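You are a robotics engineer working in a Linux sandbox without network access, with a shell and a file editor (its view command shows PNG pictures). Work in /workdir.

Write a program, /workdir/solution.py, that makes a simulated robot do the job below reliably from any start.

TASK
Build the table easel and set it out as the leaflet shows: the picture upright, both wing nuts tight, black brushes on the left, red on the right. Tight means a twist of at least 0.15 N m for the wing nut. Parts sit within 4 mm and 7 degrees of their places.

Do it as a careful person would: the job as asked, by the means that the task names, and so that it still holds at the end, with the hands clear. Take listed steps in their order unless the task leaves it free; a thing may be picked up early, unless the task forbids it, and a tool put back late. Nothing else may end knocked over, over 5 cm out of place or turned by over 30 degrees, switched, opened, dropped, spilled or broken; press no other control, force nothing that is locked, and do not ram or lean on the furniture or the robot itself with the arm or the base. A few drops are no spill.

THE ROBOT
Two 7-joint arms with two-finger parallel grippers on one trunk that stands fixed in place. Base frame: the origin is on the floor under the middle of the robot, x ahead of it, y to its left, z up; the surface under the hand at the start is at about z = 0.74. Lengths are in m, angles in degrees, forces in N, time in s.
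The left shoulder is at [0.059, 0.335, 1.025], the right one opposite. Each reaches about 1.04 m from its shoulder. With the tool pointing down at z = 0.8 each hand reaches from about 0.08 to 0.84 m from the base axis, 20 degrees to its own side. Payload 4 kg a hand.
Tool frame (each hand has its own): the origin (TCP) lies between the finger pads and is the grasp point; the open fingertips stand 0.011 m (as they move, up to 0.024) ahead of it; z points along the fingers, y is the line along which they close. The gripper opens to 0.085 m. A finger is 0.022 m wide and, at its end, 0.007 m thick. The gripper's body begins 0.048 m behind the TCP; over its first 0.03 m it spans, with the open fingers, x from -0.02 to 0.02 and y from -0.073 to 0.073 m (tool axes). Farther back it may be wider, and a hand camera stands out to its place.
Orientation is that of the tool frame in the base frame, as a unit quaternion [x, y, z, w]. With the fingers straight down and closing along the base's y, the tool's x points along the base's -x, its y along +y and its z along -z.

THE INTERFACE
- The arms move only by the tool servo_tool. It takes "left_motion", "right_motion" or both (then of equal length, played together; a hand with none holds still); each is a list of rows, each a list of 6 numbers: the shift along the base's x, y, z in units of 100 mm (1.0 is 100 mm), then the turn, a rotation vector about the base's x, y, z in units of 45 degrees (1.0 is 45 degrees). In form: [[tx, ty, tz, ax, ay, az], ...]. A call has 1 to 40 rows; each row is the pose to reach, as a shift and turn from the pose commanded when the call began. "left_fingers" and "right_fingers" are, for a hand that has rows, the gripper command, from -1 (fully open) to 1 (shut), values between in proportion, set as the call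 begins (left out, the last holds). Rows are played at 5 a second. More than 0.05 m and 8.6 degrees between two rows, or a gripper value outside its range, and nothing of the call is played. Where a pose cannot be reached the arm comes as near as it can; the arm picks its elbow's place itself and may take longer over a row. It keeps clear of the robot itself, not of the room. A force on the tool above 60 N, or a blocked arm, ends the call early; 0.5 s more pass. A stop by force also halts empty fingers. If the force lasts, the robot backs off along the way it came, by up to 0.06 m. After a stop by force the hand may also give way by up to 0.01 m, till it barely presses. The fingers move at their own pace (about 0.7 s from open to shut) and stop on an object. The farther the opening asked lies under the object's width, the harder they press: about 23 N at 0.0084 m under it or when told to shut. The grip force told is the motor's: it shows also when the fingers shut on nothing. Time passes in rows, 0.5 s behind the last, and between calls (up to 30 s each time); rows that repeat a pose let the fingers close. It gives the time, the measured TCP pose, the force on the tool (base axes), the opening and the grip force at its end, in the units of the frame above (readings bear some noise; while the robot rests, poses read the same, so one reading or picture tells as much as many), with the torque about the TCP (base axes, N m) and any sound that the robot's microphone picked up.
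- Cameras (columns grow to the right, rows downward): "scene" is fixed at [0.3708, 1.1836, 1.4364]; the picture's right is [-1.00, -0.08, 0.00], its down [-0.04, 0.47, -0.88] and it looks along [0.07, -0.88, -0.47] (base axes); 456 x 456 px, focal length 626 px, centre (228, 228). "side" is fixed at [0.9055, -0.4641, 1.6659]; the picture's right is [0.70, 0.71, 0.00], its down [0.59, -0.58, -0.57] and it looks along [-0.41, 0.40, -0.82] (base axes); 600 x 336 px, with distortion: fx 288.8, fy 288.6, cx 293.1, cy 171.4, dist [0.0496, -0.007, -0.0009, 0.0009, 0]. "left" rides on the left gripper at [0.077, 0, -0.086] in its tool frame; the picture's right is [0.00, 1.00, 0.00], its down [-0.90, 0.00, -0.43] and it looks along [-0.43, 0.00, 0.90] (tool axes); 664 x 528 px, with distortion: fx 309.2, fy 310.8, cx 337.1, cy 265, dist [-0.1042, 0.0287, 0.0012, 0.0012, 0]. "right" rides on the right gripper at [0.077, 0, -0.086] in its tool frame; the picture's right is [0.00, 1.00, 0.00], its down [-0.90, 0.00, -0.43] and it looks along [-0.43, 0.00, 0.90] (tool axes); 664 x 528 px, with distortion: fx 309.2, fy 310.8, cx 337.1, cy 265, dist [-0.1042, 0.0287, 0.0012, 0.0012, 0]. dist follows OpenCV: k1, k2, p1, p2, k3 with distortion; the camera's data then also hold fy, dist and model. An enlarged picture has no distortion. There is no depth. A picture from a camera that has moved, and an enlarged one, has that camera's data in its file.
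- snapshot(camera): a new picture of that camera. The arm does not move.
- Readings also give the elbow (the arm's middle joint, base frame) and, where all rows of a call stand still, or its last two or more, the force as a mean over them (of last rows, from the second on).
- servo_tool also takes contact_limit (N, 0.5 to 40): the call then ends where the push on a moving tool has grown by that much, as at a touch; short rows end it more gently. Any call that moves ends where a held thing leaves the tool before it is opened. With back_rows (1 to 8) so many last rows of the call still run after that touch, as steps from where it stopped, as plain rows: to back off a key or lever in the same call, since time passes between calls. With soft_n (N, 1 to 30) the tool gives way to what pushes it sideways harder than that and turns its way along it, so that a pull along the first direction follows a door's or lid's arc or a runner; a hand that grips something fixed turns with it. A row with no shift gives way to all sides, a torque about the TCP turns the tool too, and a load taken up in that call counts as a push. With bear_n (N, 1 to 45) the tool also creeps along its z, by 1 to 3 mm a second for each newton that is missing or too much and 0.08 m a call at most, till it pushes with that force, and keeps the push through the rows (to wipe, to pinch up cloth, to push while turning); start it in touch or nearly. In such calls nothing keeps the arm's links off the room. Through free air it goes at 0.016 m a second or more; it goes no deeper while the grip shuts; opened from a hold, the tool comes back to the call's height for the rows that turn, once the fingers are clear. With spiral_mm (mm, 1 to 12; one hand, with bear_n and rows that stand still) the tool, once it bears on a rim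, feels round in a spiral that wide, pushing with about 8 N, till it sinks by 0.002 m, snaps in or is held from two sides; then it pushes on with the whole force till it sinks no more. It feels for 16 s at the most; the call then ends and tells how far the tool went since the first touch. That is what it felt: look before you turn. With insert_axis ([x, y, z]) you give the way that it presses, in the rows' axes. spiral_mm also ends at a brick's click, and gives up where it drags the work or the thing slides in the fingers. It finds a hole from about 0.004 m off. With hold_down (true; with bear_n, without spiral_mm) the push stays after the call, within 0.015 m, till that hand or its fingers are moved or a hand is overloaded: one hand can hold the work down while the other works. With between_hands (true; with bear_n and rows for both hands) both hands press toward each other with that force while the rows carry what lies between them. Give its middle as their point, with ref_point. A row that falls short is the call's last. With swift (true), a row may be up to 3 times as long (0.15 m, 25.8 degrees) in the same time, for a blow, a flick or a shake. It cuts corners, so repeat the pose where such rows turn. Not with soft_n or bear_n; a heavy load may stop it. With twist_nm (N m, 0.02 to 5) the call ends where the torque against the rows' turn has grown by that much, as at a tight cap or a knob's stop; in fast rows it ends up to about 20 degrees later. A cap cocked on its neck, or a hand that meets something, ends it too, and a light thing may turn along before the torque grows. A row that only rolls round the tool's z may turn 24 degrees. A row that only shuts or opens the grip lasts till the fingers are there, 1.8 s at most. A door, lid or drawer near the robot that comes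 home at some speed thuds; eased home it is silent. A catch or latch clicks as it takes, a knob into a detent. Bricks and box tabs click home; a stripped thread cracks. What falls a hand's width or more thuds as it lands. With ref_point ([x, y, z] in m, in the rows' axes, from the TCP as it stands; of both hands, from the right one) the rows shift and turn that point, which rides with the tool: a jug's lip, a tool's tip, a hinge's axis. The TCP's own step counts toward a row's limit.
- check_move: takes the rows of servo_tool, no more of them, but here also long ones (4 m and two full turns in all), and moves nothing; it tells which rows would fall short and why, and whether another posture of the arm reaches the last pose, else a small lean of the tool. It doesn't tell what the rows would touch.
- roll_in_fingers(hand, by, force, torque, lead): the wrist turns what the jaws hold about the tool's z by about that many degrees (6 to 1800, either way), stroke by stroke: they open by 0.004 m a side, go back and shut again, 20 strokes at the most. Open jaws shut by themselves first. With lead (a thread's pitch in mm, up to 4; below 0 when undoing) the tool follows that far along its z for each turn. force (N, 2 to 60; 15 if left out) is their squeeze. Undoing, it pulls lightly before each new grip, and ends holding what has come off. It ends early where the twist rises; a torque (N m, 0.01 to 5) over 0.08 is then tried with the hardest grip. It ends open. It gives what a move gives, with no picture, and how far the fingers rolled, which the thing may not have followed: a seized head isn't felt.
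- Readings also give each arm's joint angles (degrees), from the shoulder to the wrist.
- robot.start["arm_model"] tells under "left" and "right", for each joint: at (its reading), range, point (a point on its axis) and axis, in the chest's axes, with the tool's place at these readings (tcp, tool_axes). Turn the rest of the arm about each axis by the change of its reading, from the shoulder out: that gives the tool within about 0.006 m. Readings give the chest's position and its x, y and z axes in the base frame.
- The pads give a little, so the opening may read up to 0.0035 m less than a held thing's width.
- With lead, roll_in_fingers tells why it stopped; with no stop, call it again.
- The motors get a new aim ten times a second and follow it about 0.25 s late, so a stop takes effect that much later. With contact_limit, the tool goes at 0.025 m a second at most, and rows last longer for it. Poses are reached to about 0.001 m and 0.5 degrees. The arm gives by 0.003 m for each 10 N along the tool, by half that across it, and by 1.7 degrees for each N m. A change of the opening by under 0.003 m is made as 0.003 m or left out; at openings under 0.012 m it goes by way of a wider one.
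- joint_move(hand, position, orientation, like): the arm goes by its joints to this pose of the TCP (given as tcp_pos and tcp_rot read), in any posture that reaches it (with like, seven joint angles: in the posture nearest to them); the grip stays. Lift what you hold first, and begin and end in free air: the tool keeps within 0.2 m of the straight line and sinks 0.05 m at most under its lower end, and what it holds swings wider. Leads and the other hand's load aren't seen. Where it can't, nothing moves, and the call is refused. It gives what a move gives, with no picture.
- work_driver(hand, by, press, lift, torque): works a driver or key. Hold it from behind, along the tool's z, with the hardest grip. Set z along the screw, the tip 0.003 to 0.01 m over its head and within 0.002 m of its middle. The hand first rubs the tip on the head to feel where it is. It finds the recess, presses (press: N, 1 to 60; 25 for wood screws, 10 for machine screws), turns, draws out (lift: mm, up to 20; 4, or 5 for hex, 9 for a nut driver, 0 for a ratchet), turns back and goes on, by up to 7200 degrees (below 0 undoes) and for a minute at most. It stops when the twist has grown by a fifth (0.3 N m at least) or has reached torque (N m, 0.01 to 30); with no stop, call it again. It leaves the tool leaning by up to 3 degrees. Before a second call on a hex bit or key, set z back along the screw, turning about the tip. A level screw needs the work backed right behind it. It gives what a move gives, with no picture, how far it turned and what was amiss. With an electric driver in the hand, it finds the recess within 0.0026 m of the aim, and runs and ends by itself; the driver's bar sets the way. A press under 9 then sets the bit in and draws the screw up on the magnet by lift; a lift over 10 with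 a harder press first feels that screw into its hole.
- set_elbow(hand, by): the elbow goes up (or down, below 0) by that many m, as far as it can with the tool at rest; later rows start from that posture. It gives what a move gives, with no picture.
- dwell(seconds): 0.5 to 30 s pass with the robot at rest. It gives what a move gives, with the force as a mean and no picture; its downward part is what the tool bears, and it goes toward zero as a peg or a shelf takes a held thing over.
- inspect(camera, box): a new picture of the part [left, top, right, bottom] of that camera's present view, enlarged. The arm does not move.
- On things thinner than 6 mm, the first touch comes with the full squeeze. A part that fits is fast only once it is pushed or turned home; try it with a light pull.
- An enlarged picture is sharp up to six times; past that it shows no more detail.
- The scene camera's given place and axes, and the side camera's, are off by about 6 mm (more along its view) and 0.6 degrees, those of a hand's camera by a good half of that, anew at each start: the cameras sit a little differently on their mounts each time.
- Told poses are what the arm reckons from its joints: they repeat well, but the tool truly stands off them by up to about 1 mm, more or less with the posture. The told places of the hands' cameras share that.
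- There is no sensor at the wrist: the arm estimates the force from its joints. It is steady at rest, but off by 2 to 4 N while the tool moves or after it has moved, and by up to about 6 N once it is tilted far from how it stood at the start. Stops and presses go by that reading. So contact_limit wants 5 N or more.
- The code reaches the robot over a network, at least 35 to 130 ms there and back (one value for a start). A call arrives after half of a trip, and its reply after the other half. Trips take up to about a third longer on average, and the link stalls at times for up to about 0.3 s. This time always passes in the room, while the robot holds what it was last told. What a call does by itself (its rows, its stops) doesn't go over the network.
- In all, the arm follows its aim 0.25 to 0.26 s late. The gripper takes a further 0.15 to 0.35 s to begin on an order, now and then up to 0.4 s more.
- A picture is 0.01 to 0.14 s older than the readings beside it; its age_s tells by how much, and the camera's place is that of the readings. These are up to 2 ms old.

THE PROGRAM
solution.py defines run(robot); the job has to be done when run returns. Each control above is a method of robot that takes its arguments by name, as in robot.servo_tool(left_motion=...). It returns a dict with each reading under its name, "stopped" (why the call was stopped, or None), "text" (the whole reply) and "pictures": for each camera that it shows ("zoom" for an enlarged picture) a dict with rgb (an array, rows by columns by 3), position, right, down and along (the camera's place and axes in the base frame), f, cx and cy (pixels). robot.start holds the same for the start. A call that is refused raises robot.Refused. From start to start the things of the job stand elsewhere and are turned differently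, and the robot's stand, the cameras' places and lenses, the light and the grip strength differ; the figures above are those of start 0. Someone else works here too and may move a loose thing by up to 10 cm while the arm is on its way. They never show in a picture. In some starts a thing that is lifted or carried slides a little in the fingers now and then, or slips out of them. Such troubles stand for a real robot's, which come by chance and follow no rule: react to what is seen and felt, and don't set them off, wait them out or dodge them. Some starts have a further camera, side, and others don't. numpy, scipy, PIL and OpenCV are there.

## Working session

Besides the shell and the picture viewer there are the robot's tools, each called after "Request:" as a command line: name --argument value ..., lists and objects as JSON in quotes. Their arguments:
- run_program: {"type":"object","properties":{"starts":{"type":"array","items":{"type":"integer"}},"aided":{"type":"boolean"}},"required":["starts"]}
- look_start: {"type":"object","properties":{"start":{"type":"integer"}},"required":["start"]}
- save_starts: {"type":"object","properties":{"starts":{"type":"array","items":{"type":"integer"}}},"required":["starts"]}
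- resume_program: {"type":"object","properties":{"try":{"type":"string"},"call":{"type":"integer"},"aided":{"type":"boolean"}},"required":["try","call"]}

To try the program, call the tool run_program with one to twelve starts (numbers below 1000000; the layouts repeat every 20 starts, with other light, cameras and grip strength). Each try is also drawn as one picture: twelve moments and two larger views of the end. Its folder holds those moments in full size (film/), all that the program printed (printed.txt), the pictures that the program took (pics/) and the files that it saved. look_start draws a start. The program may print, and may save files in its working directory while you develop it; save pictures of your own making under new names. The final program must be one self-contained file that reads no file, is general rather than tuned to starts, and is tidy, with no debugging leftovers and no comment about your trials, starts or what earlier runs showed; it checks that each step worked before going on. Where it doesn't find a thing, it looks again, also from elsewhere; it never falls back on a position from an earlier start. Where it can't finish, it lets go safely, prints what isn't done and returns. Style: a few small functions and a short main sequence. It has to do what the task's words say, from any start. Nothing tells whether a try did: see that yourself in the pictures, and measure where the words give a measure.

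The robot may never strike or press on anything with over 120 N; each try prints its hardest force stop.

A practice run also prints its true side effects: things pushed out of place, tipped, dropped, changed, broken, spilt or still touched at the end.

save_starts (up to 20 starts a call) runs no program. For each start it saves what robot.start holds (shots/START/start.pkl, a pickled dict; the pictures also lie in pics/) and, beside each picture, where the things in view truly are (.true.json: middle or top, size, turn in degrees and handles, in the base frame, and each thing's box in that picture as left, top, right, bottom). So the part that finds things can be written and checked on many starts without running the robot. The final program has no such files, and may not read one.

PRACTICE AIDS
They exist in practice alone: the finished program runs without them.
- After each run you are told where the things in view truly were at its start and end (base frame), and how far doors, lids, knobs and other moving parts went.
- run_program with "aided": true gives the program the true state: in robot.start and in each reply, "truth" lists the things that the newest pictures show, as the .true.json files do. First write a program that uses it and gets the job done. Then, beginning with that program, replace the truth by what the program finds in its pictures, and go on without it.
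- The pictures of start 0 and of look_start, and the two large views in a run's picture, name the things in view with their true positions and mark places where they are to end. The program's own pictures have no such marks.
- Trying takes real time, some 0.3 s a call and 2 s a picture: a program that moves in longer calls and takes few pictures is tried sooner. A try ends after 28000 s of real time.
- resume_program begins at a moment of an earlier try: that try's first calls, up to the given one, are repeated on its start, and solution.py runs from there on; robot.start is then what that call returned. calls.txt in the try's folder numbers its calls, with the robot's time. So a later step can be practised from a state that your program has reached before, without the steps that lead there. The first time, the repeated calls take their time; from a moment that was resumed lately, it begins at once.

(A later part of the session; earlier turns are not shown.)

Request:
run_program --starts '[164,165,166,167,168,169,170,171,172,173,174,175]'

```text
start 164: the program ran to its end; ended at 2371 s after 1431 calls; force stops 0; side effects: none; picture: runs/051_start164/film.png
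truly, at the start (base frame, m): easel base middle [0.505, -0.09, 0.77], turned -90.0 degrees; easel upright middle [0.601, 0.254, 0.859], turned -92.0 degrees; ledge peg middle [0.43, -0.335, 0.761], turned -89.0 degrees; steel washer middle [0.428, -0.435, 0.756], turned -89.0 degrees; blue water pot middle [0.676, -0.208, 0.761], turned -85.0 degrees; easel upright middle [0.597, 0.134, 0.859], turned -92.0 degrees; ledge peg middle [0.431, -0.385, 0.761], turned -89.0 degrees; steel washer middle [0.429, -0.485, 0.756], turned -89.0 degrees; blue water pot middle [0.352, -0.19, 0.761], turned -117.0 degrees; easel ledge middle [0.491, 0.197, 0.757], turned -92.0 degrees; painted landscape block middle [0.546, 0.195, 0.798], turned -92.0 degrees; easel clamp bar middle [0.426, 0.199, 0.758], turned -92.0 degrees; easel head rail middle [0.363, 0.2, 0.758], turned -92.0 degrees; four well china palette middle [0.489, -0.409, 0.754], turned -89.0 degrees; black mop paintbrush middle [0.604, -0.332, 0.83], turned -89.0 degrees; black mop paintbrush middle [0.606, -0.432, 0.83], turned -89.0 degrees
truly, at the end (base frame, m): easel base middle [0.507, -0.089, 0.77], turned -91.0 degrees; easel upright middle [0.581, -0.15, 0.875], turned -91.0 degrees; ledge peg middle [0.564, -0.149, 0.815], turned -91.0 degrees; steel washer middle [0.605, -0.031, 0.976], turned -99.0 degrees; blue water pot middle [0.444, -0.2, 0.781], turned -72.0 degrees; easel upright middle [0.583, -0.031, 0.875], turned -91.0 degrees; ledge peg middle [0.566, -0.03, 0.815], turned -81.0 degrees; steel washer middle [0.603, -0.15, 0.976], turned -120.0 degrees; blue water pot middle [0.447, 0.024, 0.781], turned -103.0 degrees; easel ledge middle [0.567, -0.09, 0.833], turned -91.0 degrees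; painted landscape block middle [0.57, -0.091, 0.891], turned -91.0 degrees; easel clamp bar middle [0.59, -0.09, 0.944], turned -91.0 degrees; easel head rail middle [0.604, -0.09, 0.97], turned -91.0 degrees; four well china palette middle [0.443, -0.088, 0.768], turned -91.0 degrees; black mop paintbrush middle [0.582, 0.038, 0.844], turned -91.0 degrees; black mop paintbrush middle [0.528, 0.039, 0.844], turned -91.0 degrees

start 165: the program ran to its end; ended at 2467 s after 1444 calls; force stops 0; side effects: none; picture: runs/051_start165/film.png
truly, at the start (base frame, m): easel base middle [0.461, -0.004, 0.77], turned -91.0 degrees; easel upright middle [0.563, 0.368, 0.859], turned -87.0 degrees; ledge peg middle [0.384, -0.215, 0.761], turned -90.0 degrees; steel washer middle [0.38, -0.315, 0.756], turned -90.0 degrees; blue water pot middle [0.628, -0.307, 0.761], turned 36.0 degrees; easel upright middle [0.569, 0.248, 0.859], turned -87.0 degrees; ledge peg middle [0.384, -0.265, 0.761], turned -90.0 degrees; steel washer middle [0.38, -0.365, 0.756], turned -90.0 degrees; blue water pot middle [0.477, -0.543, 0.761], turned 23.0 degrees; easel ledge middle [0.458, 0.302, 0.757], turned -87.0 degrees; painted landscape block middle [0.513, 0.305, 0.798], turned -87.0 degrees; easel clamp bar middle [0.733, 0.119, 0.747], turned 57.0 degrees; easel head rail middle [0.331, 0.295, 0.758], turned -87.0 degrees; four well china palette middle [0.441, -0.29, 0.754], turned -90.0 degrees; black mop paintbrush middle [0.558, -0.215, 0.83], turned -90.0 degrees; black mop paintbrush middle [0.558, -0.315, 0.83], turned -90.0 degrees
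truly, at the end (base frame, m): easel base middle [0.465, -0.004, 0.77], turned -91.0 degrees; easel upright middle [0.539, -0.065, 0.875], turned -91.0 degrees; ledge peg middle [0.524, 0.054, 0.815], turned -91.0 degrees; steel washer middle [0.56, -0.066, 0.976], turned -93.0 degrees; blue water pot middle [0.401, -0.115, 0.781], turned 36.0 degrees; easel upright middle [0.541, 0.054, 0.875], turned -91.0 degrees; ledge peg middle [0.521, -0.065, 0.815], turned -106.0 degrees; steel washer middle [0.563, 0.053, 0.976], turned -90.0 degrees; blue water pot middle [0.406, 0.11, 0.781], turned 37.0 degrees; easel ledge middle [0.524, -0.006, 0.833], turned -91.0 degrees; painted landscape block middle [0.528, -0.005, 0.891], turned -91.0 degrees; easel clamp bar middle [0.548, -0.006, 0.944], turned -91.0 degrees; easel head rail middle [0.561, -0.007, 0.97], turned -92.0 degrees; four well china palette middle [0.401, -0.003, 0.768], turned -91.0 degrees; black mop paintbrush middle [0.54, 0.122, 0.844], turned -62.0 degrees; black mop paintbrush middle [0.486, 0.123, 0.844], turned -92.0 degrees

start 166: the program ran to its end; ended at 2158 s after 1383 calls; force stops 0; side effects: none; picture: runs/051_start166/film.png
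truly, at the start (base frame, m): easel base middle [0.515, -0.038, 0.77], turned -82.0 degrees; easel upright middle [0.595, 0.343, 0.859], turned -90.0 degrees; ledge peg middle [0.434, -0.265, 0.761], turned -90.0 degrees; steel washer middle [0.43, -0.365, 0.756], turned -90.0 degrees; blue water pot middle [0.504, -0.518, 0.761], turned 138.0 degrees; easel upright middle [0.595, 0.223, 0.859], turned -90.0 degrees; ledge peg middle [0.434, -0.315, 0.761], turned -90.0 degrees; steel washer middle [0.43, -0.415, 0.756], turned -90.0 degrees; blue water pot middle [0.692, -0.444, 0.761], turned -175.0 degrees; easel ledge middle [0.487, 0.283, 0.757], turned -90.0 degrees; painted landscape block middle [0.542, 0.283, 0.798], turned -90.0 degrees; easel clamp bar middle [0.647, 0.289, 0.752], turned -95.0 degrees; easel head rail middle [0.359, 0.284, 0.758], turned -90.0 degrees; four well china palette middle [0.491, -0.34, 0.754], turned -90.0 degrees; black mop paintbrush middle [0.608, -0.265, 0.83], turned -90.0 degrees; black mop paintbrush middle [0.608, -0.365, 0.83], turned -90.0 degrees
truly, at the end (base frame, m): easel base middle [0.524, -0.038, 0.77], turned -81.0 degrees; easel upright middle [0.589, 0.032, 0.875], turned -82.0 degrees; ledge peg middle [0.572, 0.029, 0.815], turned -82.0 degrees; steel washer middle [0.629, -0.083, 0.976], turned -114.0 degrees; blue water pot middle [0.446, 0.064, 0.781], turned 131.0 degrees; easel upright middle [0.606, -0.086, 0.875], turned -82.0 degrees; ledge peg middle [0.59, -0.089, 0.815], turned -92.0 degrees; steel washer middle [0.611, 0.035, 0.976], turned -107.0 degrees; blue water pot middle [0.479, -0.158, 0.781], turned -151.0 degrees; easel ledge middle [0.582, -0.03, 0.833], turned -81.0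 degrees; painted landscape block middle [0.586, -0.028, 0.891], turned -81.0 degrees; easel clamp bar middle [0.606, -0.026, 0.944], turned -81.0 degrees; easel head rail middle [0.619, -0.024, 0.97], turned -81.0 degrees; four well china palette middle [0.461, -0.047, 0.768], turned -81.0 degrees; black mop paintbrush middle [0.576, 0.099, 0.844], turned -82.0 degrees; black mop paintbrush middle [0.523, 0.092, 0.844], turned -82.0 degrees

start 167: the program ran to its end; ended at 2811 s after 1569 calls; force stops 0; side effects: none; picture: runs/051_start167/film.png
truly, at the start (base frame, m): easel base middle [0.487, -0.046, 0.77], turned -87.0 degrees; easel upright middle [0.608, 0.313, 0.859], turned -88.0 degrees; ledge peg middle [0.437, -0.272, 0.761], turned -90.0 degrees; steel washer middle [0.433, -0.372, 0.756], turned -90.0 degrees; blue water pot middle [0.782, 0.01, 0.761], turned 91.0 degrees; easel upright middle [0.613, 0.193, 0.859], turned -88.0 degrees; ledge peg middle [0.437, -0.322, 0.761], turned -90.0 degrees; steel washer middle [0.432, -0.422, 0.756], turned -90.0 degrees; blue water pot middle [0.659, -0.116, 0.761], turned 170.0 degrees; easel ledge middle [0.503, 0.249, 0.757], turned -88.0 degrees; painted landscape block middle [0.558, 0.251, 0.798], turned -88.0 degrees; easel clamp bar middle [0.438, 0.246, 0.758], turned -88.0 degrees; easel head rail middle [0.375, 0.243, 0.758], turned -88.0 degrees; four well china palette middle [0.494, -0.348, 0.754], turned -90.0 degrees; black mop paintbrush middle [0.611, -0.274, 0.83], turned -90.0 degrees; black mop paintbrush middle [0.611, -0.374, 0.83], turned -90.0 degrees
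truly, at the end (base frame, m): easel base middle [0.496, -0.049, 0.77], turned -85.0 degrees; easel upright middle [0.576, -0.102, 0.875], turned -85.0 degrees; ledge peg middle [0.548, 0.016, 0.815], turned -85.0 degrees; steel washer middle [0.598, -0.1, 0.976], turned -118.0 degrees; blue water pot middle [0.445, -0.166, 0.781], turned 50.0 degrees; easel upright middle [0.565, 0.017, 0.875], turned -85.0 degrees; ledge peg middle [0.559, -0.103, 0.815], turned -94.0 degrees; steel washer middle [0.587, 0.019, 0.976], turned -93.0 degrees; blue water pot middle [0.424, 0.056, 0.781], turned 175.0 degrees; easel ledge middle [0.555, -0.044, 0.833], turned -85.0 degrees; painted landscape block middle [0.559, -0.044, 0.891], turned -85.0 degrees; easel clamp bar middle [0.579, -0.042, 0.944], turned -85.0 degrees; easel head rail middle [0.592, -0.041, 0.97], turned -85.0 degrees; four well china palette middle [0.433, -0.055, 0.768], turned -85.0 degrees; black mop paintbrush middle [0.557, 0.084, 0.844], turned -82.0 degrees; black mop paintbrush middle [0.503, 0.08, 0.844], turned -82.0 degrees

start 168: the program ran to its end; ended at 2052 s after 1289 calls; force stops 0; side effects: none; picture: runs/051_start168/film.png
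truly, at the start (base frame, m): easel base middle [0.465, 0.117, 0.77], turned -96.0 degrees; easel upright middle [0.537, 0.486, 0.859], turned -90.0 degrees; ledge peg middle [0.384, -0.115, 0.761], turned -90.0 degrees; steel washer middle [0.38, -0.215, 0.756], turned -90.0 degrees; blue water pot middle [0.282, -0.007, 0.761], turned -87.0 degrees; easel upright middle [0.537, 0.366, 0.859], turned -90.0 degrees; ledge peg middle [0.384, -0.165, 0.761], turned -90.0 degrees; steel washer middle [0.38, -0.265, 0.756], turned -90.0 degrees; blue water pot middle [0.301, -0.386, 0.761], turned 60.0 degrees; easel ledge middle [0.429, 0.425, 0.757], turned -90.0 degrees; painted landscape block middle [0.484, 0.425, 0.798], turned -90.0 degrees; easel clamp bar middle [0.364, 0.425, 0.758], turned -90.0 degrees; easel head rail middle [0.301, 0.425, 0.758], turned -90.0 degrees; four well china palette middle [0.441, -0.19, 0.754], turned -90.0 degrees; black mop paintbrush middle [0.558, -0.115, 0.83], turned -90.0 degrees; black mop paintbrush middle [0.558, -0.215, 0.83], turned -90.0 degrees
truly, at the end (base frame, m): easel base middle [0.465, 0.116, 0.77], turned -95.0 degrees; easel upright middle [0.534, 0.05, 0.875], turned -95.0 degrees; ledge peg middle [0.528, 0.17, 0.815], turned -111.0 degrees; steel washer middle [0.556, 0.047, 0.976], turned -120.0 degrees; blue water pot middle [0.415, 0.233, 0.781], turned -93.0 degrees; easel upright middle [0.545, 0.168, 0.875], turned -95.0 degrees; ledge peg middle [0.517, 0.051, 0.815], turned -106.0 degrees; steel washer middle [0.568, 0.166, 0.976], turned -96.0 degrees; blue water pot middle [0.394, 0.01, 0.781], turned 60.0 degrees; easel ledge middle [0.524, 0.11, 0.833], turned -95.0 degrees; painted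 landscape block middle [0.528, 0.111, 0.891], turned -95.0 degrees; easel clamp bar middle [0.548, 0.108, 0.944], turned -95.0 degrees; easel head rail middle [0.561, 0.107, 0.97], turned -95.0 degrees; four well china palette middle [0.402, 0.122, 0.768], turned -95.0 degrees; black mop paintbrush middle [0.549, 0.237, 0.844], turned -95.0 degrees; black mop paintbrush middle [0.498, 0.241, 0.844], turned -58.0 degrees

start 169: the program ran to its end; ended at 3411 s after 2056 calls; force stops 0; side effects: none; picture: runs/051_start169/film.png
truly, at the start (base frame, m): easel base middle [0.604, 0.015, 0.77], turned -95.0 degrees; easel upright middle [0.705, 0.39, 0.859], turned -89.0 degrees; ledge peg middle [0.534, -0.215, 0.761], turned -90.0 degrees; steel washer middle [0.53, -0.315, 0.756], turned -90.0 degrees; blue water pot middle [0.438, -0.079, 0.761], turned -130.0 degrees; easel upright middle [0.706, 0.27, 0.859], turned -89.0 degrees; ledge peg middle [0.534, -0.265, 0.761], turned -90.0 degrees; steel washer middle [0.53, -0.365, 0.756], turned -90.0 degrees; blue water pot middle [0.654, -0.495, 0.761], turned -88.0 degrees; easel ledge middle [0.598, 0.329, 0.757], turned -89.0 degrees; painted landscape block middle [0.653, 0.329, 0.798], turned -89.0 degrees; easel clamp bar middle [0.533, 0.328, 0.758], turned -89.0 degrees; easel head rail middle [0.47, 0.327, 0.758], turned -89.0 degrees; four well china palette middle [0.591, -0.29, 0.754], turned -90.0 degrees; black mop paintbrush middle [0.708, -0.215, 0.83], turned -90.0 degrees; black mop paintbrush middle [0.708, -0.315, 0.83], turned -90.0 degrees
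truly, at the end (base frame, m): easel base middle [0.583, 0.009, 0.77], turned -92.0 degrees; easel upright middle [0.656, -0.054, 0.875], turned -92.0 degrees; ledge peg middle [0.643, 0.067, 0.815], turned -101.0 degrees; steel washer middle [0.53, -0.315, 0.756], turned -90.0 degrees; blue water pot middle [0.438, -0.079, 0.761], turned -130.0 degrees; easel upright middle [0.66, 0.066, 0.875], turned -92.0 degrees; ledge peg middle [0.638, -0.053, 0.815], turned -99.0 degrees; steel washer middle [0.53, -0.365, 0.756], turned -90.0 degrees; blue water pot middle [0.654, -0.495, 0.761], turned -88.0 degrees; easel ledge middle [0.642, 0.007, 0.833], turned -92.0 degrees; painted landscape block middle [0.642, 0.223, 0.809], turned -89.0 degrees; easel clamp bar middle [0.533, 0.328, 0.758], turned -89.0 degrees; easel head rail middle [0.47, 0.327, 0.758], turned -89.0 degrees; four well china palette middle [0.591, -0.29, 0.754], turned -90.0 degrees; black mop paintbrush middle [0.708, -0.215, 0.83], turned -90.0 degrees; black mop paintbrush middle [0.708, -0.315, 0.83], turned -90.0 degrees
Stopped: the picture lies where no hand can take it. Not done: picture, clamp bar, head rail, washer, washer, nut, nut, palette, pot, pot, brush, brush, brush, brush

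start 170: the program ran to its end; ended at 2370 s after 1428 calls; force stops 0; side effects: none; picture: runs/051_start170/film.png
truly, at the start (base frame, m): easel base middle [0.531, 0.027, 0.77], turned -89.0 degrees; easel upright middle [0.631, 0.402, 0.859], turned -85.0 degrees; ledge peg middle [0.483, -0.203, 0.761], turned -90.0 degrees; steel washer middle [0.479, -0.303, 0.756], turned -90.0 degrees; blue water pot middle [0.377, -0.097, 0.761], turned -141.0 degrees; easel upright middle [0.641, 0.282, 0.859], turned -85.0 degrees; ledge peg middle [0.483, -0.253, 0.761], turned -90.0 degrees; steel washer middle [0.479, -0.353, 0.756], turned -90.0 degrees; blue water pot middle [0.744, -0.298, 0.761], turned 77.0 degrees; easel ledge middle [0.528, 0.333, 0.757], turned -85.0 degrees; painted landscape block middle [0.583, 0.338, 0.798], turned -85.0 degrees; easel clamp bar middle [0.464, 0.328, 0.758], turned -85.0 degrees; easel head rail middle [0.401, 0.323, 0.758], turned -85.0 degrees; four well china palette middle [0.54, -0.278, 0.754], turned -90.0 degrees; black mop paintbrush middle [0.657, -0.204, 0.83], turned -90.0 degrees; black mop paintbrush middle [0.657, -0.304, 0.83], turned -90.0 degrees
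truly, at the end (base frame, m): easel base middle [0.534, 0.026, 0.77], turned -89.0 degrees; easel upright middle [0.608, 0.088, 0.875], turned -89.0 degrees; ledge peg middle [0.591, 0.087, 0.815], turned -104.0 degrees; steel washer middle [0.632, -0.031, 0.976], turned -120.0 degrees; blue water pot middle [0.47, 0.136, 0.781], turned -125.0 degrees; easel upright middle [0.61, -0.032, 0.875], turned -89.0 degrees; ledge peg middle [0.593, -0.032, 0.815], turned -95.0 degrees; steel washer middle [0.63, 0.088, 0.976], turned -119.0 degrees; blue water pot middle [0.475, -0.087, 0.781], turned 77.0 degrees; easel ledge middle [0.593, 0.027, 0.833], turned -89.0 degrees; painted landscape block middle [0.596, 0.028, 0.891], turned -89.0 degrees; easel clamp bar middle [0.617, 0.028, 0.944], turned -89.0 degrees; easel head rail middle [0.63, 0.028, 0.97], turned -89.0 degrees; four well china palette middle [0.47, 0.025, 0.768], turned -88.0 degrees; black mop paintbrush middle [0.606, 0.155, 0.844], turned -89.0 degrees; black mop paintbrush middle [0.552, 0.155, 0.844], turned -59.0 degrees

start 171: the program ran to its end; ended at 1907 s after 1256 calls; force stops 0; side effects: none; picture: runs/051_start171/film.png
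truly, at the start (base frame, m): easel base middle [0.489, -0.042, 0.77], turned -86.0 degrees; easel upright middle [0.597, 0.347, 0.859], turned -81.0 degrees; ledge peg middle [0.409, -0.266, 0.761], turned -90.0 degrees; steel washer middle [0.406, -0.366, 0.756], turned -90.0 degrees; blue water pot middle [0.666, -0.124, 0.761], turned -69.0 degrees; easel upright middle [0.615, 0.229, 0.859], turned -81.0 degrees; ledge peg middle [0.41, -0.316, 0.761], turned -90.0 degrees; steel washer middle [0.406, -0.416, 0.756], turned -90.0 degrees; blue water pot middle [0.723, -0.428, 0.761], turned 20.0 degrees; easel ledge middle [0.5, 0.272, 0.757], turned -81.0 degrees; painted landscape block middle [0.554, 0.28, 0.798], turned -81.0 degrees; easel clamp bar middle [0.436, 0.262, 0.758], turned -81.0 degrees; easel head rail middle [0.373, 0.252, 0.758], turned -81.0 degrees; four well china palette middle [0.467, -0.34, 0.754], turned -90.0 degrees; black mop paintbrush middle [0.583, -0.265, 0.83], turned -90.0 degrees; black mop paintbrush middle [0.584, -0.365, 0.83], turned -90.0 degrees
truly, at the end (base frame, m): easel base middle [0.494, -0.042, 0.77], turned -86.0 degrees; easel upright middle [0.564, 0.023, 0.875], turned -86.0 degrees; ledge peg middle [0.547, 0.022, 0.815], turned -86.0 degrees; steel washer middle [0.586, 0.024, 0.976], turned -120.0 degrees; blue water pot middle [0.44, -0.158, 0.781], turned -79.0 degrees; easel upright middle [0.573, -0.096, 0.875], turned -86.0 degrees; ledge peg middle [0.556, -0.097, 0.815], turned -95.0 degrees; steel washer middle [0.595, -0.095, 0.976], turned -117.0 degrees; blue water pot middle [0.425, 0.066, 0.781], turned 43.0 degrees; easel ledge middle [0.553, -0.038, 0.833], turned -86.0 degrees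; painted landscape block middle [0.557, -0.038, 0.891], turned -86.0 degrees; easel clamp bar middle [0.577, -0.036, 0.944], turned -86.0 degrees; easel head rail middle [0.59, -0.035, 0.97], turned -86.0 degrees; four well china palette middle [0.431, -0.045, 0.768], turned -86.0 degrees; black mop paintbrush middle [0.557, 0.091, 0.844], turned -86.0 degrees; black mop paintbrush middle [0.503, 0.087, 0.844], turned -86.0 degrees

start 172: the program ran to its end; ended at 2345 s after 1435 calls; force stops 0; side effects: none; picture: runs/051_start172/film.png
truly, at the start (base frame, m): easel base middle [0.382, -0.093, 0.77], turned -94.0 degrees; easel upright middle [0.504, 0.261, 0.859], turned -89.0 degrees; ledge peg middle [0.317, -0.314, 0.761], turned -92.0 degrees; steel washer middle [0.31, -0.413, 0.756], turned -92.0 degrees; blue water pot middle [0.599, -0.435, 0.761], turned 174.0 degrees; easel upright middle [0.507, 0.141, 0.859], turned -89.0 degrees; ledge peg middle [0.316, -0.364, 0.761], turned -92.0 degrees; steel washer middle [0.309, -0.463, 0.756], turned -92.0 degrees; blue water pot middle [0.699, -0.085, 0.761], turned -24.0 degrees; easel ledge middle [0.398, 0.198, 0.757], turned -89.0 degrees; painted landscape block middle [0.453, 0.2, 0.798], turned -89.0 degrees; easel clamp bar middle [0.333, 0.197, 0.758], turned -89.0 degrees; easel head rail middle [0.27, 0.196, 0.758], turned -89.0 degrees; four well china palette middle [0.372, -0.39, 0.754], turned -92.0 degrees; black mop paintbrush middle [0.491, -0.319, 0.83], turned -92.0 degrees; black mop paintbrush middle [0.488, -0.419, 0.83], turned -92.0 degrees
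truly, at the end (base frame, m): easel base middle [0.384, -0.092, 0.77], turned -95.0 degrees; easel upright middle [0.453, -0.158, 0.875], turned -95.0 degrees; ledge peg middle [0.447, -0.038, 0.815], turned -95.0 degrees; steel washer middle [0.475, -0.161, 0.976], turned -92.0 degrees; blue water pot middle [0.333, 0.025, 0.781], turned -162.0 degrees; easel upright middle [0.464, -0.04, 0.875], turned -95.0 degrees; ledge peg middle [0.436, -0.157, 0.815], turned -92.0 degrees; steel washer middle [0.486, -0.042, 0.976], turned -90.0 degrees; blue water pot middle [0.312, -0.197, 0.781], turned -89.0 degrees; easel ledge middle [0.443, -0.098, 0.833], turned -95.0 degrees; painted landscape block middle [0.447, -0.097, 0.891], turned -95.0 degrees; easel clamp bar middle [0.467, -0.1, 0.944], turned -95.0 degrees; easel head rail middle [0.48, -0.101, 0.97], turned -96.0 degrees; four well china palette middle [0.32, -0.085, 0.768], turned -95.0 degrees; black mop paintbrush middle [0.468, 0.029, 0.844], turned -95.0 degrees; black mop paintbrush middle [0.414, 0.033, 0.844], turned -5.0 degrees

start 173: the program ran to its end; ended at 2761 s after 1577 calls; force stops 0; side effects: none; picture: runs/051_start173/film.png
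truly, at the start (base frame, m): easel base middle [0.414, -0.043, 0.77], turned -83.0 degrees; easel upright middle [0.494, 0.32, 0.859], turned -88.0 degrees; ledge peg middle [0.334, -0.265, 0.761], turned -90.0 degrees; steel washer middle [0.33, -0.365, 0.756], turned -90.0 degrees; blue water pot middle [0.474, -0.479, 0.761], turned 178.0 degrees; easel upright middle [0.498, 0.2, 0.859], turned -88.0 degrees; ledge peg middle [0.334, -0.315, 0.761], turned -90.0 degrees; steel washer middle [0.33, -0.415, 0.756], turned -90.0 degrees; blue water pot middle [0.696, -0.538, 0.761], turned -19.0 degrees; easel ledge middle [0.388, 0.257, 0.757], turned -88.0 degrees; painted landscape block middle [0.443, 0.259, 0.798], turned -88.0 degrees; easel clamp bar middle [0.323, 0.255, 0.758], turned -88.0 degrees; easel head rail middle [0.26, 0.253, 0.758], turned -88.0 degrees; four well china palette middle [0.391, -0.34, 0.754], turned -90.0 degrees; black mop paintbrush middle [0.508, -0.265, 0.83], turned -90.0 degrees; black mop paintbrush middle [0.508, -0.365, 0.83], turned -90.0 degrees
truly, at the end (base frame, m): easel base middle [0.422, -0.038, 0.77], turned -88.0 degrees; easel upright middle [0.499, -0.095, 0.875], turned -88.0 degrees; ledge peg middle [0.478, 0.024, 0.815], turned -88.0 degrees; steel washer middle [0.521, -0.094, 0.976], turned -112.0 degrees; blue water pot middle [0.357, 0.073, 0.781], turned -140.0 degrees; easel upright middle [0.495, 0.024, 0.875], turned -88.0 degrees; ledge peg middle [0.482, -0.095, 0.815], turned -85.0 degrees; steel washer middle [0.517, 0.025, 0.976], turned -114.0 degrees; blue water pot middle [0.364, -0.151, 0.781], turned 13.0 degrees; easel ledge middle [0.481, -0.036, 0.833], turned -88.0 degrees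; painted landscape block middle [0.485, -0.036, 0.891], turned -88.0 degrees; easel clamp bar middle [0.505, -0.035, 0.944], turned -88.0 degrees; easel head rail middle [0.518, -0.034, 0.97], turned -88.0 degrees; four well china palette middle [0.359, -0.04, 0.768], turned -88.0 degrees; black mop paintbrush middle [0.49, 0.093, 0.844], turned -86.0 degrees; black mop paintbrush middle [0.437, 0.091, 0.844], turned -172.0 degrees

start 174: the program ran to its end; ended at 2425 s after 1461 calls; force stops 0; side effects: none; picture: runs/051_start174/film.png
truly, at the start (base frame, m): easel base middle [0.471, 0.124, 0.77], turned -90.0 degrees; easel upright middle [0.557, 0.476, 0.859], turned -94.0 degrees; ledge peg middle [0.384, -0.115, 0.761], turned -90.0 degrees; steel washer middle [0.38, -0.215, 0.756], turned -90.0 degrees; blue water pot middle [0.297, 0.047, 0.761], turned -109.0 degrees; easel upright middle [0.548, 0.357, 0.859], turned -94.0 degrees; ledge peg middle [0.384, -0.165, 0.761], turned -90.0 degrees; steel washer middle [0.38, -0.265, 0.756], turned -90.0 degrees; blue water pot middle [0.557, -0.354, 0.761], turned 128.0 degrees; easel ledge middle [0.445, 0.425, 0.757], turned -94.0 degrees; painted landscape block middle [0.5, 0.421, 0.798], turned -94.0 degrees; easel clamp bar middle [0.38, 0.43, 0.758], turned -94.0 degrees; easel head rail middle [0.317, 0.435, 0.758], turned -94.0 degrees; four well china palette middle [0.441, -0.19, 0.754], turned -90.0 degrees; black mop paintbrush middle [0.558, -0.115, 0.83], turned -90.0 degrees; black mop paintbrush middle [0.558, -0.215, 0.83], turned -90.0 degrees
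truly, at the end (base frame, m): easel base middle [0.472, 0.124, 0.77], turned -90.0 degrees; easel upright middle [0.547, 0.064, 0.875], turned -90.0 degrees; ledge peg middle [0.529, 0.183, 0.815], turned -105.0 degrees; steel washer middle [0.569, 0.064, 0.976], turned -141.0 degrees; blue water pot middle [0.409, 0.236, 0.781], turned -107.0 degrees; easel upright middle [0.546, 0.183, 0.875], turned -90.0 degrees; ledge peg middle [0.529, 0.064, 0.815], turned -100.0 degrees; steel washer middle [0.569, 0.183, 0.976], turned -90.0 degrees; blue water pot middle [0.41, 0.012, 0.781], turned 143.0 degrees; easel ledge middle [0.531, 0.123, 0.833], turned -90.0 degrees; painted landscape block middle [0.534, 0.124, 0.891], turned -90.0 degrees; easel clamp bar middle [0.555, 0.124, 0.944], turned -90.0 degrees; easel head rail middle [0.568, 0.124, 0.97], turned -90.0 degrees; four well china palette middle [0.408, 0.124, 0.768], turned -90.0 degrees; black mop paintbrush middle [0.544, 0.252, 0.844], turned -91.0 degrees; black mop paintbrush middle [0.49, 0.251, 0.844], turned -59.0 degrees

start 175: the program ran to its end; ended at 2348 s after 1424 calls; force stops 0; side effects: none; picture: runs/051_start175/film.png
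truly, at the start (base frame, m): easel base middle [0.397, -0.035, 0.77], turned -92.0 degrees; easel upright middle [0.48, 0.346, 0.859], turned -88.0 degrees; ledge peg middle [0.334, -0.265, 0.761], turned -90.0 degrees; steel washer middle [0.33, -0.365, 0.756], turned -90.0 degrees; blue water pot middle [0.582, -0.292, 0.761], turned 74.0 degrees; easel upright middle [0.484, 0.226, 0.859], turned -88.0 degrees; ledge peg middle [0.334, -0.315, 0.761], turned -90.0 degrees; steel washer middle [0.33, -0.415, 0.756], turned -90.0 degrees; blue water pot middle [0.22, -0.509, 0.761], turned 130.0 degrees; easel ledge middle [0.374, 0.282, 0.757], turned -88.0 degrees; painted landscape block middle [0.429, 0.284, 0.798], turned -88.0 degrees; easel clamp bar middle [0.309, 0.28, 0.758], turned -88.0 degrees; easel head rail middle [0.246, 0.278, 0.758], turned -88.0 degrees; four well china palette middle [0.391, -0.34, 0.754], turned -90.0 degrees; black mop paintbrush middle [0.508, -0.265, 0.83], turned -90.0 degrees; black mop paintbrush middle [0.508, -0.365, 0.83], turned -90.0 degrees
truly, at the end (base frame, m): easel base middle [0.399, -0.034, 0.77], turned -93.0 degrees; easel upright middle [0.471, -0.097, 0.875], turned -93.0 degrees; ledge peg middle [0.459, 0.023, 0.815], turned -93.0 degrees; steel washer middle [0.493, -0.098, 0.976], turned -86.0 degrees; blue water pot middle [0.343, 0.081, 0.781], turned 82.0 degrees; easel upright middle [0.476, 0.022, 0.875], turned -93.0 degrees; ledge peg middle [0.453, -0.096, 0.815], turned -90.0 degrees; steel washer middle [0.499, 0.021, 0.976], turned -93.0 degrees; blue water pot middle [0.331, -0.142, 0.781], turned 108.0 degrees; easel ledge middle [0.458, -0.037, 0.833], turned -93.0 degrees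; painted landscape block middle [0.462, -0.036, 0.891], turned -93.0 degrees; easel clamp bar middle [0.482, -0.038, 0.944], turned -93.0 degrees; easel head rail middle [0.495, -0.038, 0.97], turned -93.0 degrees; four well china palette middle [0.335, -0.03, 0.768], turned -93.0 degrees; black mop paintbrush middle [0.477, 0.09, 0.844], turned -93.0 degrees; black mop paintbrush middle [0.423, 0.093, 0.844], turned 1.0 degrees
```

```bash
cd /workdir; for d in runs/051_start1*; do echo $d $(wc -c < $d/printed.txt) $(ls $d/film | wc -l) $(ls $d/pics | wc -l); done; ls runs/051_start169 runs/051_start169/film; head -5 runs/051_start169/calls.txt
```

```text
runs/051_start164 0 12 602
runs/051_start165 0 12 602
runs/051_start166 0 12 566
runs/051_start167 0 12 668
runs/051_start168 0 12 530
runs/051_start169 166 12 1148
runs/051_start170 0 12 606
runs/051_start171 0 12 530
runs/051_start172 0 12 612
runs/051_start173 0 12 664
runs/051_start174 0 12 616
runs/051_start175 0 12 582
runs/051_start169:
calls.txt
film
film.png
pics
printed.txt
solution.py

runs/051_start169/film:
00_0s.png
01_81s.png
02_179s.png
03_355s.png
04_678s.png
05_928s.png
06_1144s.png
07_1565s.png
08_2137s.png
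09_2633s.png
10_3075s.png
11_3411s.png
1 2.4 s joint_move
2 4.6 s joint_move
3 5.5 s servo_tool
4 6.3 s servo_tool
5 8.3 s joint_move
```

View /workdir/runs/051_start169/film.png

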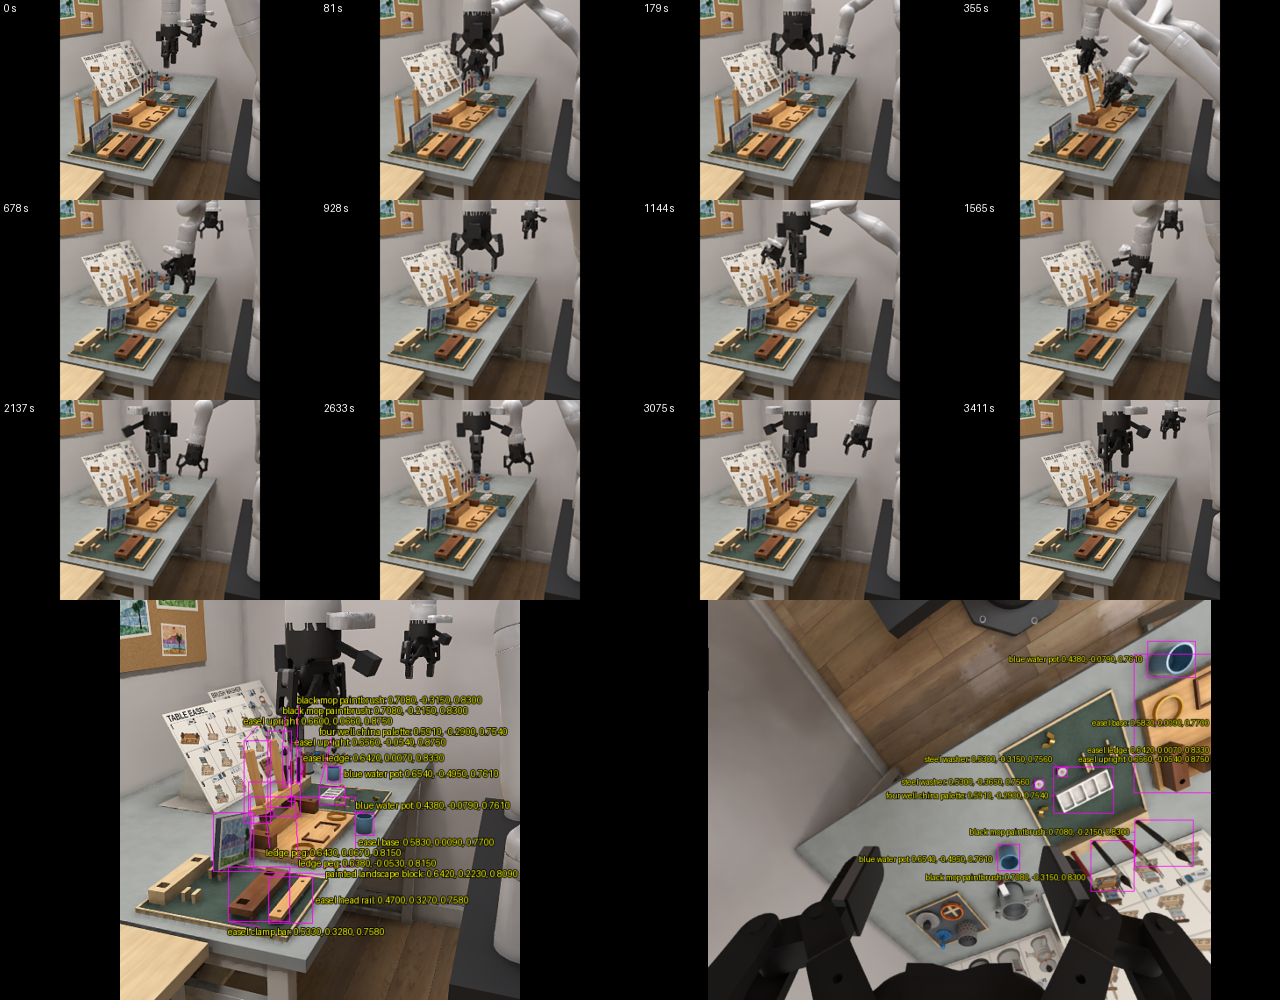

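```bash
cd /workdir; cat dev/pics.py | head -40; awk '{print $1,$2,$4}' runs/051_start169/calls.txt | awk 'NR>=300 && NR<=560' | awk '{printf "%s:%s:%s ", $1,$2,substr($3,1,5)}' | fold -w 200; ls runs/051_start169/pics | head -8
```

```text
# pics.py run cols width first last step : plain pictures of a run by index in time order
import sys,glob,cv2,numpy as np
fs=sorted(glob.glob('/workdir/runs/%s/pics/*.png'%sys.argv[1]),key=lambda f:int(f.split('/')[-1].split('_')[0]))
cols,w=int(sys.argv[2]),int(sys.argv[3]); num=lambda f:int(f.split('/')[-1].split('_')[0])
fs=[f for f in fs if int(sys.argv[4])<=num(f)<=int(sys.argv[5])][::int(sys.argv[6])]
h=w*528//664; M=np.zeros((h*((len(fs)+cols-1)//cols),w*cols,3),np.uint8)
for i,f in enumerate(fs):
    im=cv2.resize(cv2.imread(f),(w,h),interpolation=cv2.INTER_AREA); cv2.putText(im,f.split('/')[-1][:-4],(2,13),0,.45,(0,255,255)); M[i//cols*h:i//cols*h+h,i%cols*w:i%cols*w+w]=im
cv2.imwrite('/tmp/a.png',M); print(len(fs))
300:486.6:servo 301:487.7:servo 302:488.9:servo 303:490.1:servo 304:491.2:servo 305:492.6:servo 306:492.6:inspe 307:493.9:servo 308:495.2:servo 309:496.2:servo 310:497.5:servo 311:498.7:servo 312:499.
8:servo 313:501.0:servo 314:502.2:servo 315:503.3:servo 316:504.5:servo 317:505.6:servo 318:506.8:servo 319:508.0:servo 320:509.1:servo 321:510.3:servo 322:511.4:servo 323:512.6:servo 324:513.7:servo 
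325:514.9:servo 326:516.0:servo 327:517.6:servo 328:518.6:servo 329:519.7:servo 330:520.7:servo 331:521.6:servo 332:522.6:servo 333:523.6:servo 334:524.7:servo 335:526.7:servo 336:528.2:servo 337:528.
3:snaps 338:532.5:servo 339:534.0:servo 340:536.1:servo 341:536.2:inspe 342:536.9:servo 343:539.1:servo 344:539.2:inspe 345:543.2:servo 346:544.4:servo 347:548.4:servo 348:548.4:inspe 349:551.0:servo 
350:553.1:servo 351:554.8:servo 352:556.5:servo 353:556.6:inspe 354:557.6:servo 355:561.9:servo 356:561.9:inspe 357:562.1:snaps 358:564.3:servo 359:565.3:servo 360:565.4:snaps 361:566.9:servo 362:567.
0:inspe 363:567.6:inspe 364:569.9:servo 365:571.6:servo 366:572.6:servo 367:577.5:servo 368:577.6:inspe 369:581.6:servo 370:581.7:inspe 371:585.7:servo 372:585.8:inspe 373:589.6:servo 374:589.7:inspe 
375:592.7:servo 376:594.3:servo 377:595.8:servo 378:595.9:snaps 379:597.9:servo 380:601.1:servo 381:601.1:inspe 382:603.6:servo 383:605.8:servo 384:607.1:servo 385:609.1:servo 386:609.1:inspe 387:612.
8:servo 388:614.8:dwell 389:616.4:servo 390:618.2:servo 391:618.3:snaps 392:618.4:snaps 393:619.8:servo 394:619.8:snaps 395:621.4:servo 396:621.5:snaps 397:623.8:servo 398:626.0:servo 399:626.1:inspe 
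400:631.9:servo 401:632.0:inspe 402:633.8:servo 403:635.7:servo 404:635.8:inspe 405:638.9:joint 406:641.9:joint 407:644.9:joint 408:647.8:joint 409:648.8:servo 410:649.5:servo 411:649.6:inspe 412:651.
5:servo 413:653.9:servo 414:654.0:inspe 415:657.5:joint 416:660.3:joint 417:663.6:joint 418:666.6:joint 419:667.5:servo 420:668.3:servo 421:668.3:inspe 422:670.1:servo 423:672.0:servo 424:672.1:inspe 
425:678.0:servo 426:678.0:inspe 427:679.9:servo 428:682.1:servo 429:682.1:snaps 430:682.2:snaps 431:683.8:servo 432:683.9:snaps 433:685.5:servo 434:685.5:snaps 435:688.0:servo 436:690.4:servo 437:690.
5:inspe 438:696.3:servo 439:696.4:inspe 440:698.2:servo 441:700.1:servo 442:700.1:inspe 443:706.0:servo 444:706.0:inspe 445:709.3:joint 446:711.3:joint 447:712.2:servo 448:713.0:servo 449:713.8:servo 
450:718.6:servo 451:718.6:inspe 452:720.8:servo 453:723.9:joint 454:726.9:joint 455:729.9:joint 456:732.9:joint 457:733.8:servo 458:735.0:servo 459:735.0:inspe 460:738.8:joint 461:741.1:joint 462:742.
1:servo 463:742.9:servo 464:743.6:servo 465:747.7:servo 466:747.7:inspe 467:751.1:joint 468:754.0:joint 469:757.0:joint 470:760.0:joint 471:760.9:servo 472:761.7:servo 473:761.7:inspe 474:763.6:servo 
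475:766.7:servo 476:766.8:snaps 477:766.8:snaps 478:768.2:servo 479:768.3:snaps 480:769.9:servo 481:769.9:snaps 482:772.3:servo 483:775.8:servo 484:775.8:inspe 485:779.1:joint 486:782.2:joint 487:785.
1:joint 488:788.1:joint 489:789.1:servo 490:789.8:servo 491:789.9:inspe 492:794.6:servo 493:795.4:servo 494:799.2:servo 495:799.2:inspe 496:800.9:servo 497:803.9:joint 498:807.0:joint 499:810.0:joint 
500:813.1:joint 501:814.0:servo 502:815.6:servo 503:815.6:inspe 504:820.6:servo 505:821.3:servo 506:824.4:servo 507:824.4:inspe 508:827.8:joint 509:830.8:joint 510:833.7:joint 511:836.7:joint 512:837.
7:servo 513:838.4:servo 514:838.5:inspe 515:840.5:servo 516:842.4:servo 517:842.4:inspe 518:845.7:joint 519:848.6:joint 520:851.6:joint 521:854.5:joint 522:855.5:servo 523:856.2:servo 524:856.3:inspe 
525:858.4:servo 526:861.0:servo 527:861.1:snaps 528:861.1:snaps 529:862.8:servo 530:862.8:snaps 531:864.4:servo 532:864.5:snaps 533:866.8:servo 534:868.9:servo 535:869.0:inspe 536:874.9:servo 537:875.
0:inspe 538:876.8:servo 539:878.9:servo 540:879.0:inspe 541:881.4:servo 542:881.5:inspe 543:883.2:servo 544:885.5:servo 545:885.5:inspe 546:887.8:servo 547:887.8:inspe 548:889.8:servo 549:892.0:servo 
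550:892.0:inspe 551:895.1:joint 552:898.0:joint 553:900.9:joint 554:903.8:joint 555:904.7:servo 556:905.5:servo 557:905.5:inspe 558:907.4:servo 559:909.7:servo 560:909.8:snaps 000_left.json
000_left.png
000_right.json
000_right.png
000_scene.json
000_scene.png
000_side.json
000_side.png
```

```bash
cd /workdir; cat dev/h_seeing.py
```

```text
# ----------------------------------------------------------------------------------------------
# Keeping track of the parts by eye
# ----------------------------------------------------------------------------------------------
def shape_of(parts, frame, radius=np.inf):
    """The parts as one shape about the frame, with their edges near it."""
    shape = Shape()
    for part in parts:
        shape.include(part.shape, inv(frame) @ part.pose)
    return shape.within(radius)


def see_group(bench, views, parts, frame, spread, changes=None, radius=np.inf):
    """Corrects the poses of parts that are one body, from their edges near the frame. Gives the views' support."""
    shape, screens = shape_of(parts, frame, radius), bench.screens(*parts)
    if changes is None:
        pose, support = refine(views, shape, frame, spread, screens=screens)
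    else:
        pose, support = relocate(views, shape, frame, spread, changes, screens)
    trace('  group', parts[0].kind, len(parts), radius, inv(frame) @ pose, support)
    for part in parts if support > 0.3 else ():
        part.pose = pose @ inv(frame) @ part.pose
    return support


def is_racked(part):
    """Tells whether the part is a brush that still stands in the tray."""
    return part.kind == 'brush' and part.seat is None and part.pose[2, 2] > 0.9


def see_lying(bench, part, view):
    """Corrects the pose of a part that lies about where it was last seen, or leans in its hole. Gives the view's support."""
    turning, before = min(15, 600 / FOOTPRINTS[part.kind][1]), part.pose
    support = see_group(bench, [view], [part], shift(*part.middle), (2, 2, 1, 0.4, 0.4, turning / 2),
                        grid((7, 1), (7, 1), None, None, None, (turning, turning / 3)))
    if support < PLAIN and is_racked(part):
        shifted, part.pose = part.pose, before
        leaning = see_group(bench, [view], [part], before @ at(z=15), (1.5, 1.5, 1, 2.5, 2.5, 0.4),
                            grid((3, 1), (3, 1), None, (6, 0.75), (6, 0.75)))
        support, part.pose = max((support, shifted), (leaning, part.pose), key=lambda fit: fit[0])
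    return support


def see_held(hand, view=None):
    """Looks at the load and corrects how it sits in the fingers. Tells whether it has slid."""
    if hand.blind:
        return False
    corners = corners_of(hand.load.boxes)
    view = view or hand.look(np.r_[corners, corners - 0.02 * Z, around(hand.felt, 0.015)])
    pads, screens = hand.felt @ at(z=12), hand.bench.screens()
    shape, spread = Shape().include(hand.load.shape, at(z=-12) @ hand.taken), (1.2, 0.3, 1.2, 0.3, 1, 0.3)
    down = -pads[2, :3] * (1, 0, 1)
    slides = np.array([at(*down * way) @ ry(angle) for way in range(-8, 36) for angle in range(-12, 13, 2)])
    pose, support = relocate([view], shape, pads, spread, slides, screens)
    if support < (0.8 if hand.load.kind in ON_STUD else 0.65):
        pose, support = relocate([view], shape, pose, spread, grid((14, 2), None, (14, 2), None, (45, 2.5)), screens)
    trace('held', hand.load.kind, inv(pads) @ pose, support)
    hand.hold = inv(hand.felt) @ pose @ at(z=-12) @ hand.taken
    hand.load.pose = hand.felt @ hand.hold
    distance, angle = apart(pads, pose)
    if distance > 4 * MM or angle > 4:
        trace('SLID')
        hand.taken = hand.hold
    return hand.taken is hand.hold


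def see_easel(bench, *views):
    """Corrects the pose of the base and of the uprights, which lean in their sockets. Gives the views' support."""
    base = bench.base
    level = shift(*base.pose[:2, 3], (base.pose[2, 3] + TABLE) / 2) @ rz(yaw_of(base.pose)) @ inv(base.pose)
    for part in bench.built:
        part.pose = level @ part.pose
    support = see_group(bench, views, bench.built, base.pose, (2, 2, 1, 0.4, 0.4, 0.7))
    for reach, enough in ((6, 0.7), (24, 0.45)):
        if support < enough:
            support = see_group(bench, views, bench.built, base.pose, (2, 2, 1, 0.4, 0.4, 0.7),
                                grid((reach, reach / 8), (reach, reach / 8), None, None, None, (reach / 3, reach / 12)))
    rack = [part for part in bench.built[1:] if support > 0.3 and (part.kind == 'upright' or is_on_uprights(part.seat))]
    if any(part.kind == 'head rail' for part in rack):
        see_group(bench, views, rack, base.pose @ FOOT, (0.4, 0.4, 0.3, 0.4, 0.6, 0.6),
                  grid(None, None, None, (1.2, 0.3), (1.8, 0.3), (2, 1)))
        return support
    rests = [inv(seat_of(bench, part.seat)) @ part.pose for part in rack[2:]]
    for part in rack[:2]:
        socket = base.pose @ part.seat
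        lean = turn(np.degrees(np.cross(Z, carry(inv(socket) @ part.pose, 0.2 * Z) / 0.2)))
        guess = socket @ lean @ rz(yaw_of(inv(socket) @ part.pose))
        pose, seen = relocate(views, part.shape, guess, (0.4, 0.4, 0.3, 0.6, 0.6, 0.5),
                              grid(None, None, None, (1.8, 0.3), (1.8, 0.3)), bench.screens(part))
        part.pose = pose if seen > 0.58 else guess
        trace('  upright', inv(socket) @ pose, seen)
    for part, rest in zip(rack[2:], rests):
        part.pose = seat_of(bench, part.seat) @ rest
    return support


def upright_at(bench, seat):
    return min(bench.all('upright'), key=lambda part: abs(part.seat[1, 3] - seat[1, 3]))


def see_stud(bench, view, seat):
    """Corrects the pose of the upright under the seat from the tip of its screw, which has play in the head rail."""
    upright = upright_at(bench, seat)
    shape, tip = stud_shape(24), upright.pose @ STUD
    guess = search([view], shape, tip, grid((3, 0.25), (3, 0.25)), 0.3)[0]
    pose, support = refine([view], shape, guess, (1, 1, 0.1, 0, 0, 0), (0.6, 0.4, 0.3))
    trace('  stud', inv(tip) @ pose, support)
    if support > 0.5:
        upright.pose = pose @ inv(STUD)


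def is_on_uprights(seat):
    local = carry(inv(FOOT), place_of(seat))
    return abs(local[0]) < 0.02 and local[2] > 0.03


def seat_of(bench, seat):
    """Where a seat of the base's frame is now. Those on the uprights lean with the nearest one, or with both."""
    uprights = [part for part in bench.all('upright') if part.seat is not None and part.seat[1, 3] * seat[1, 3] > -1e-4]
    if not is_on_uprights(seat):
        return bench.base.pose @ seat
    tops = [carry(part.pose, 0.2 * Z) for part in sorted(uprights, key=lambda part: part.seat[1, 3])]
    up = unit(sum(part.pose[:3, 2] for part in uprights))
    ahead = unit(np.cross(tops[1] - tops[0] if len(tops) == 2 else bench.base.pose[:3, 1], up))
    rack = shift(*np.mean([place_of(part.pose) for part in uprights], axis=0))
    rack[:3, :3] = np.c_[ahead, np.cross(up, ahead), up]
    return rack @ shift(y=-np.mean([part.seat[1, 3] for part in uprights])) @ inv(FOOT) @ seat


def view_of(bench, part, unlike=None):
    """A close view of where the part is thought to be."""
    hand, corners = nearest_hand(bench, part.middle), corners_of(part.boxes)
    leans = (45, 30, 55, 10) if part.kind == 'picture' and part.seat is not None or is_racked(part) else LOOK_LEANS
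    return hand.go_and_look(part.middle, 0.27 + np.ptp(corners, axis=0).max() / 2, leans=leans, unlike=unlike,
                            points=np.r_[corners, around(shift(*part.middle), 0.07)])


def is_near(pose, other):
    distance, angle = apart(pose, other)
    return distance < 2.6 * MM and angle < 4


def plainly_sits(bench, part, view):
    """Tells whether one view leaves no doubt that the part is in its seat."""
    see_easel(bench, view)
    pose, support = refine([view], part.shape, part.pose, np.full(6, 1.5), screens=bench.screens(part))
    trace('seated', part.kind, inv(part.pose) @ pose, support)
    return support > 0.78 and is_near(pose, part.pose)


def is_at_seat(bench, part):
    """Looks from two sides whether the part is at its seat. One that stands askew and can be lifted counts as loose again."""
    views = [view_of(bench, part)]
    views.append(view_of(bench, part, views[0]))
    see_easel(bench, *views)
    changes = {'nut': grid(None, None, (6, 2), None, None, (90, 7.5)), 'picture': grid((4, 2), (12, 2))}
    pose, support = relocate(views, part.shape, part.pose, np.full(6, 1.5),
                             changes.get(part.kind, grid((10, 2), (10, 2), (6, 3))), bench.screens(part))
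    trace('seated2', part.kind, inv(part.pose) @ pose, support)
    if support > SURE and part.kind in ('picture', 'palette', 'pot') and not is_near(pose, part.pose):
        part.pose, part.lay, part.seat = pose, pose, None
    elif support > SURE and part.kind == 'nut':
        part.pose = pose
    return support > SURE


def look_across(hand, holder):
    """Has a free hand look at what the holder cannot see: the face of the picture, or the uprights under a slat."""
    with contextlib.suppress(Trouble):
        hand.fingers(FULL_OPENING)
        view = hand.go_and_look(carry(hand.bench.base.pose @ FOOT, 0.17 * Z), 0.33, leans=(45, 55, 30, 65))
        if holder.load.kind == 'picture':
            see_held(holder, view)
            holder.taken = holder.hold
        else:
            see_easel(hand.bench, view)
    hand.park()


def lying_on(bench, tray):
    """The loose parts that were last at rest on the tray."""
    above = tray.boxes[:1] @ np.diag([1, 1, 30, 1])
    return [part for part in bench.parts if part.kind in RESTS and part.seat is None
            and distance_to(above, place_of(part.lay)[None])[0] < MM]


def follow_tray(bench, part):
    """Looks for the tray that the part lay on, if any, and takes along all that lies on it. Tells whether it had shifted."""
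    for tray in [tray for tray in bench.parts if tray.kind in PACKED and part in lying_on(bench, tray)]:
        part.pose, group = part.lay, [tray, *lying_on(bench, tray)]
        view = nearest_hand(bench, tray.middle).go_and_look(place_of(tray.pose), 0.42)
        pose, support = fit_tray(view, shape_of(group, tray.pose), tray.pose,
                                 grid((102, 3), (102, 3), None, None, None, (20, 2)), 2.5)
        trace('tray', inv(tray.pose) @ pose, support)
        change, (distance, angle) = pose @ inv(tray.pose), apart(pose, tray.pose)
        if support > 0.4 and (distance > 3 * MM or angle > 1.2):
            for other in group:
                other.pose = other.lay = change @ other.lay
            return True
    return False


def find_easel(hand):
    """Looks at the whole easel, and searches for it if it has been moved."""
    bench, base = hand.bench, hand.bench.base
    view = hand.go_and_look(carry(base.pose, (0, 0, 0.05)), 0.42)
    if see_easel(bench, view) < 0.5:
        guess = search([view], base.shape, base.pose, grid((110, 4), (110, 4), None, None, None, (30, 3)), 4)[0]
        change = locate([view], base.shape, guess, 6, 3)[0] @ inv(base.pose)
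        for part in bench.built:
            part.pose = change @ part.pose
        if see_easel(bench, view) < 0.4:
            raise Trouble('the easel is not to be seen')
```

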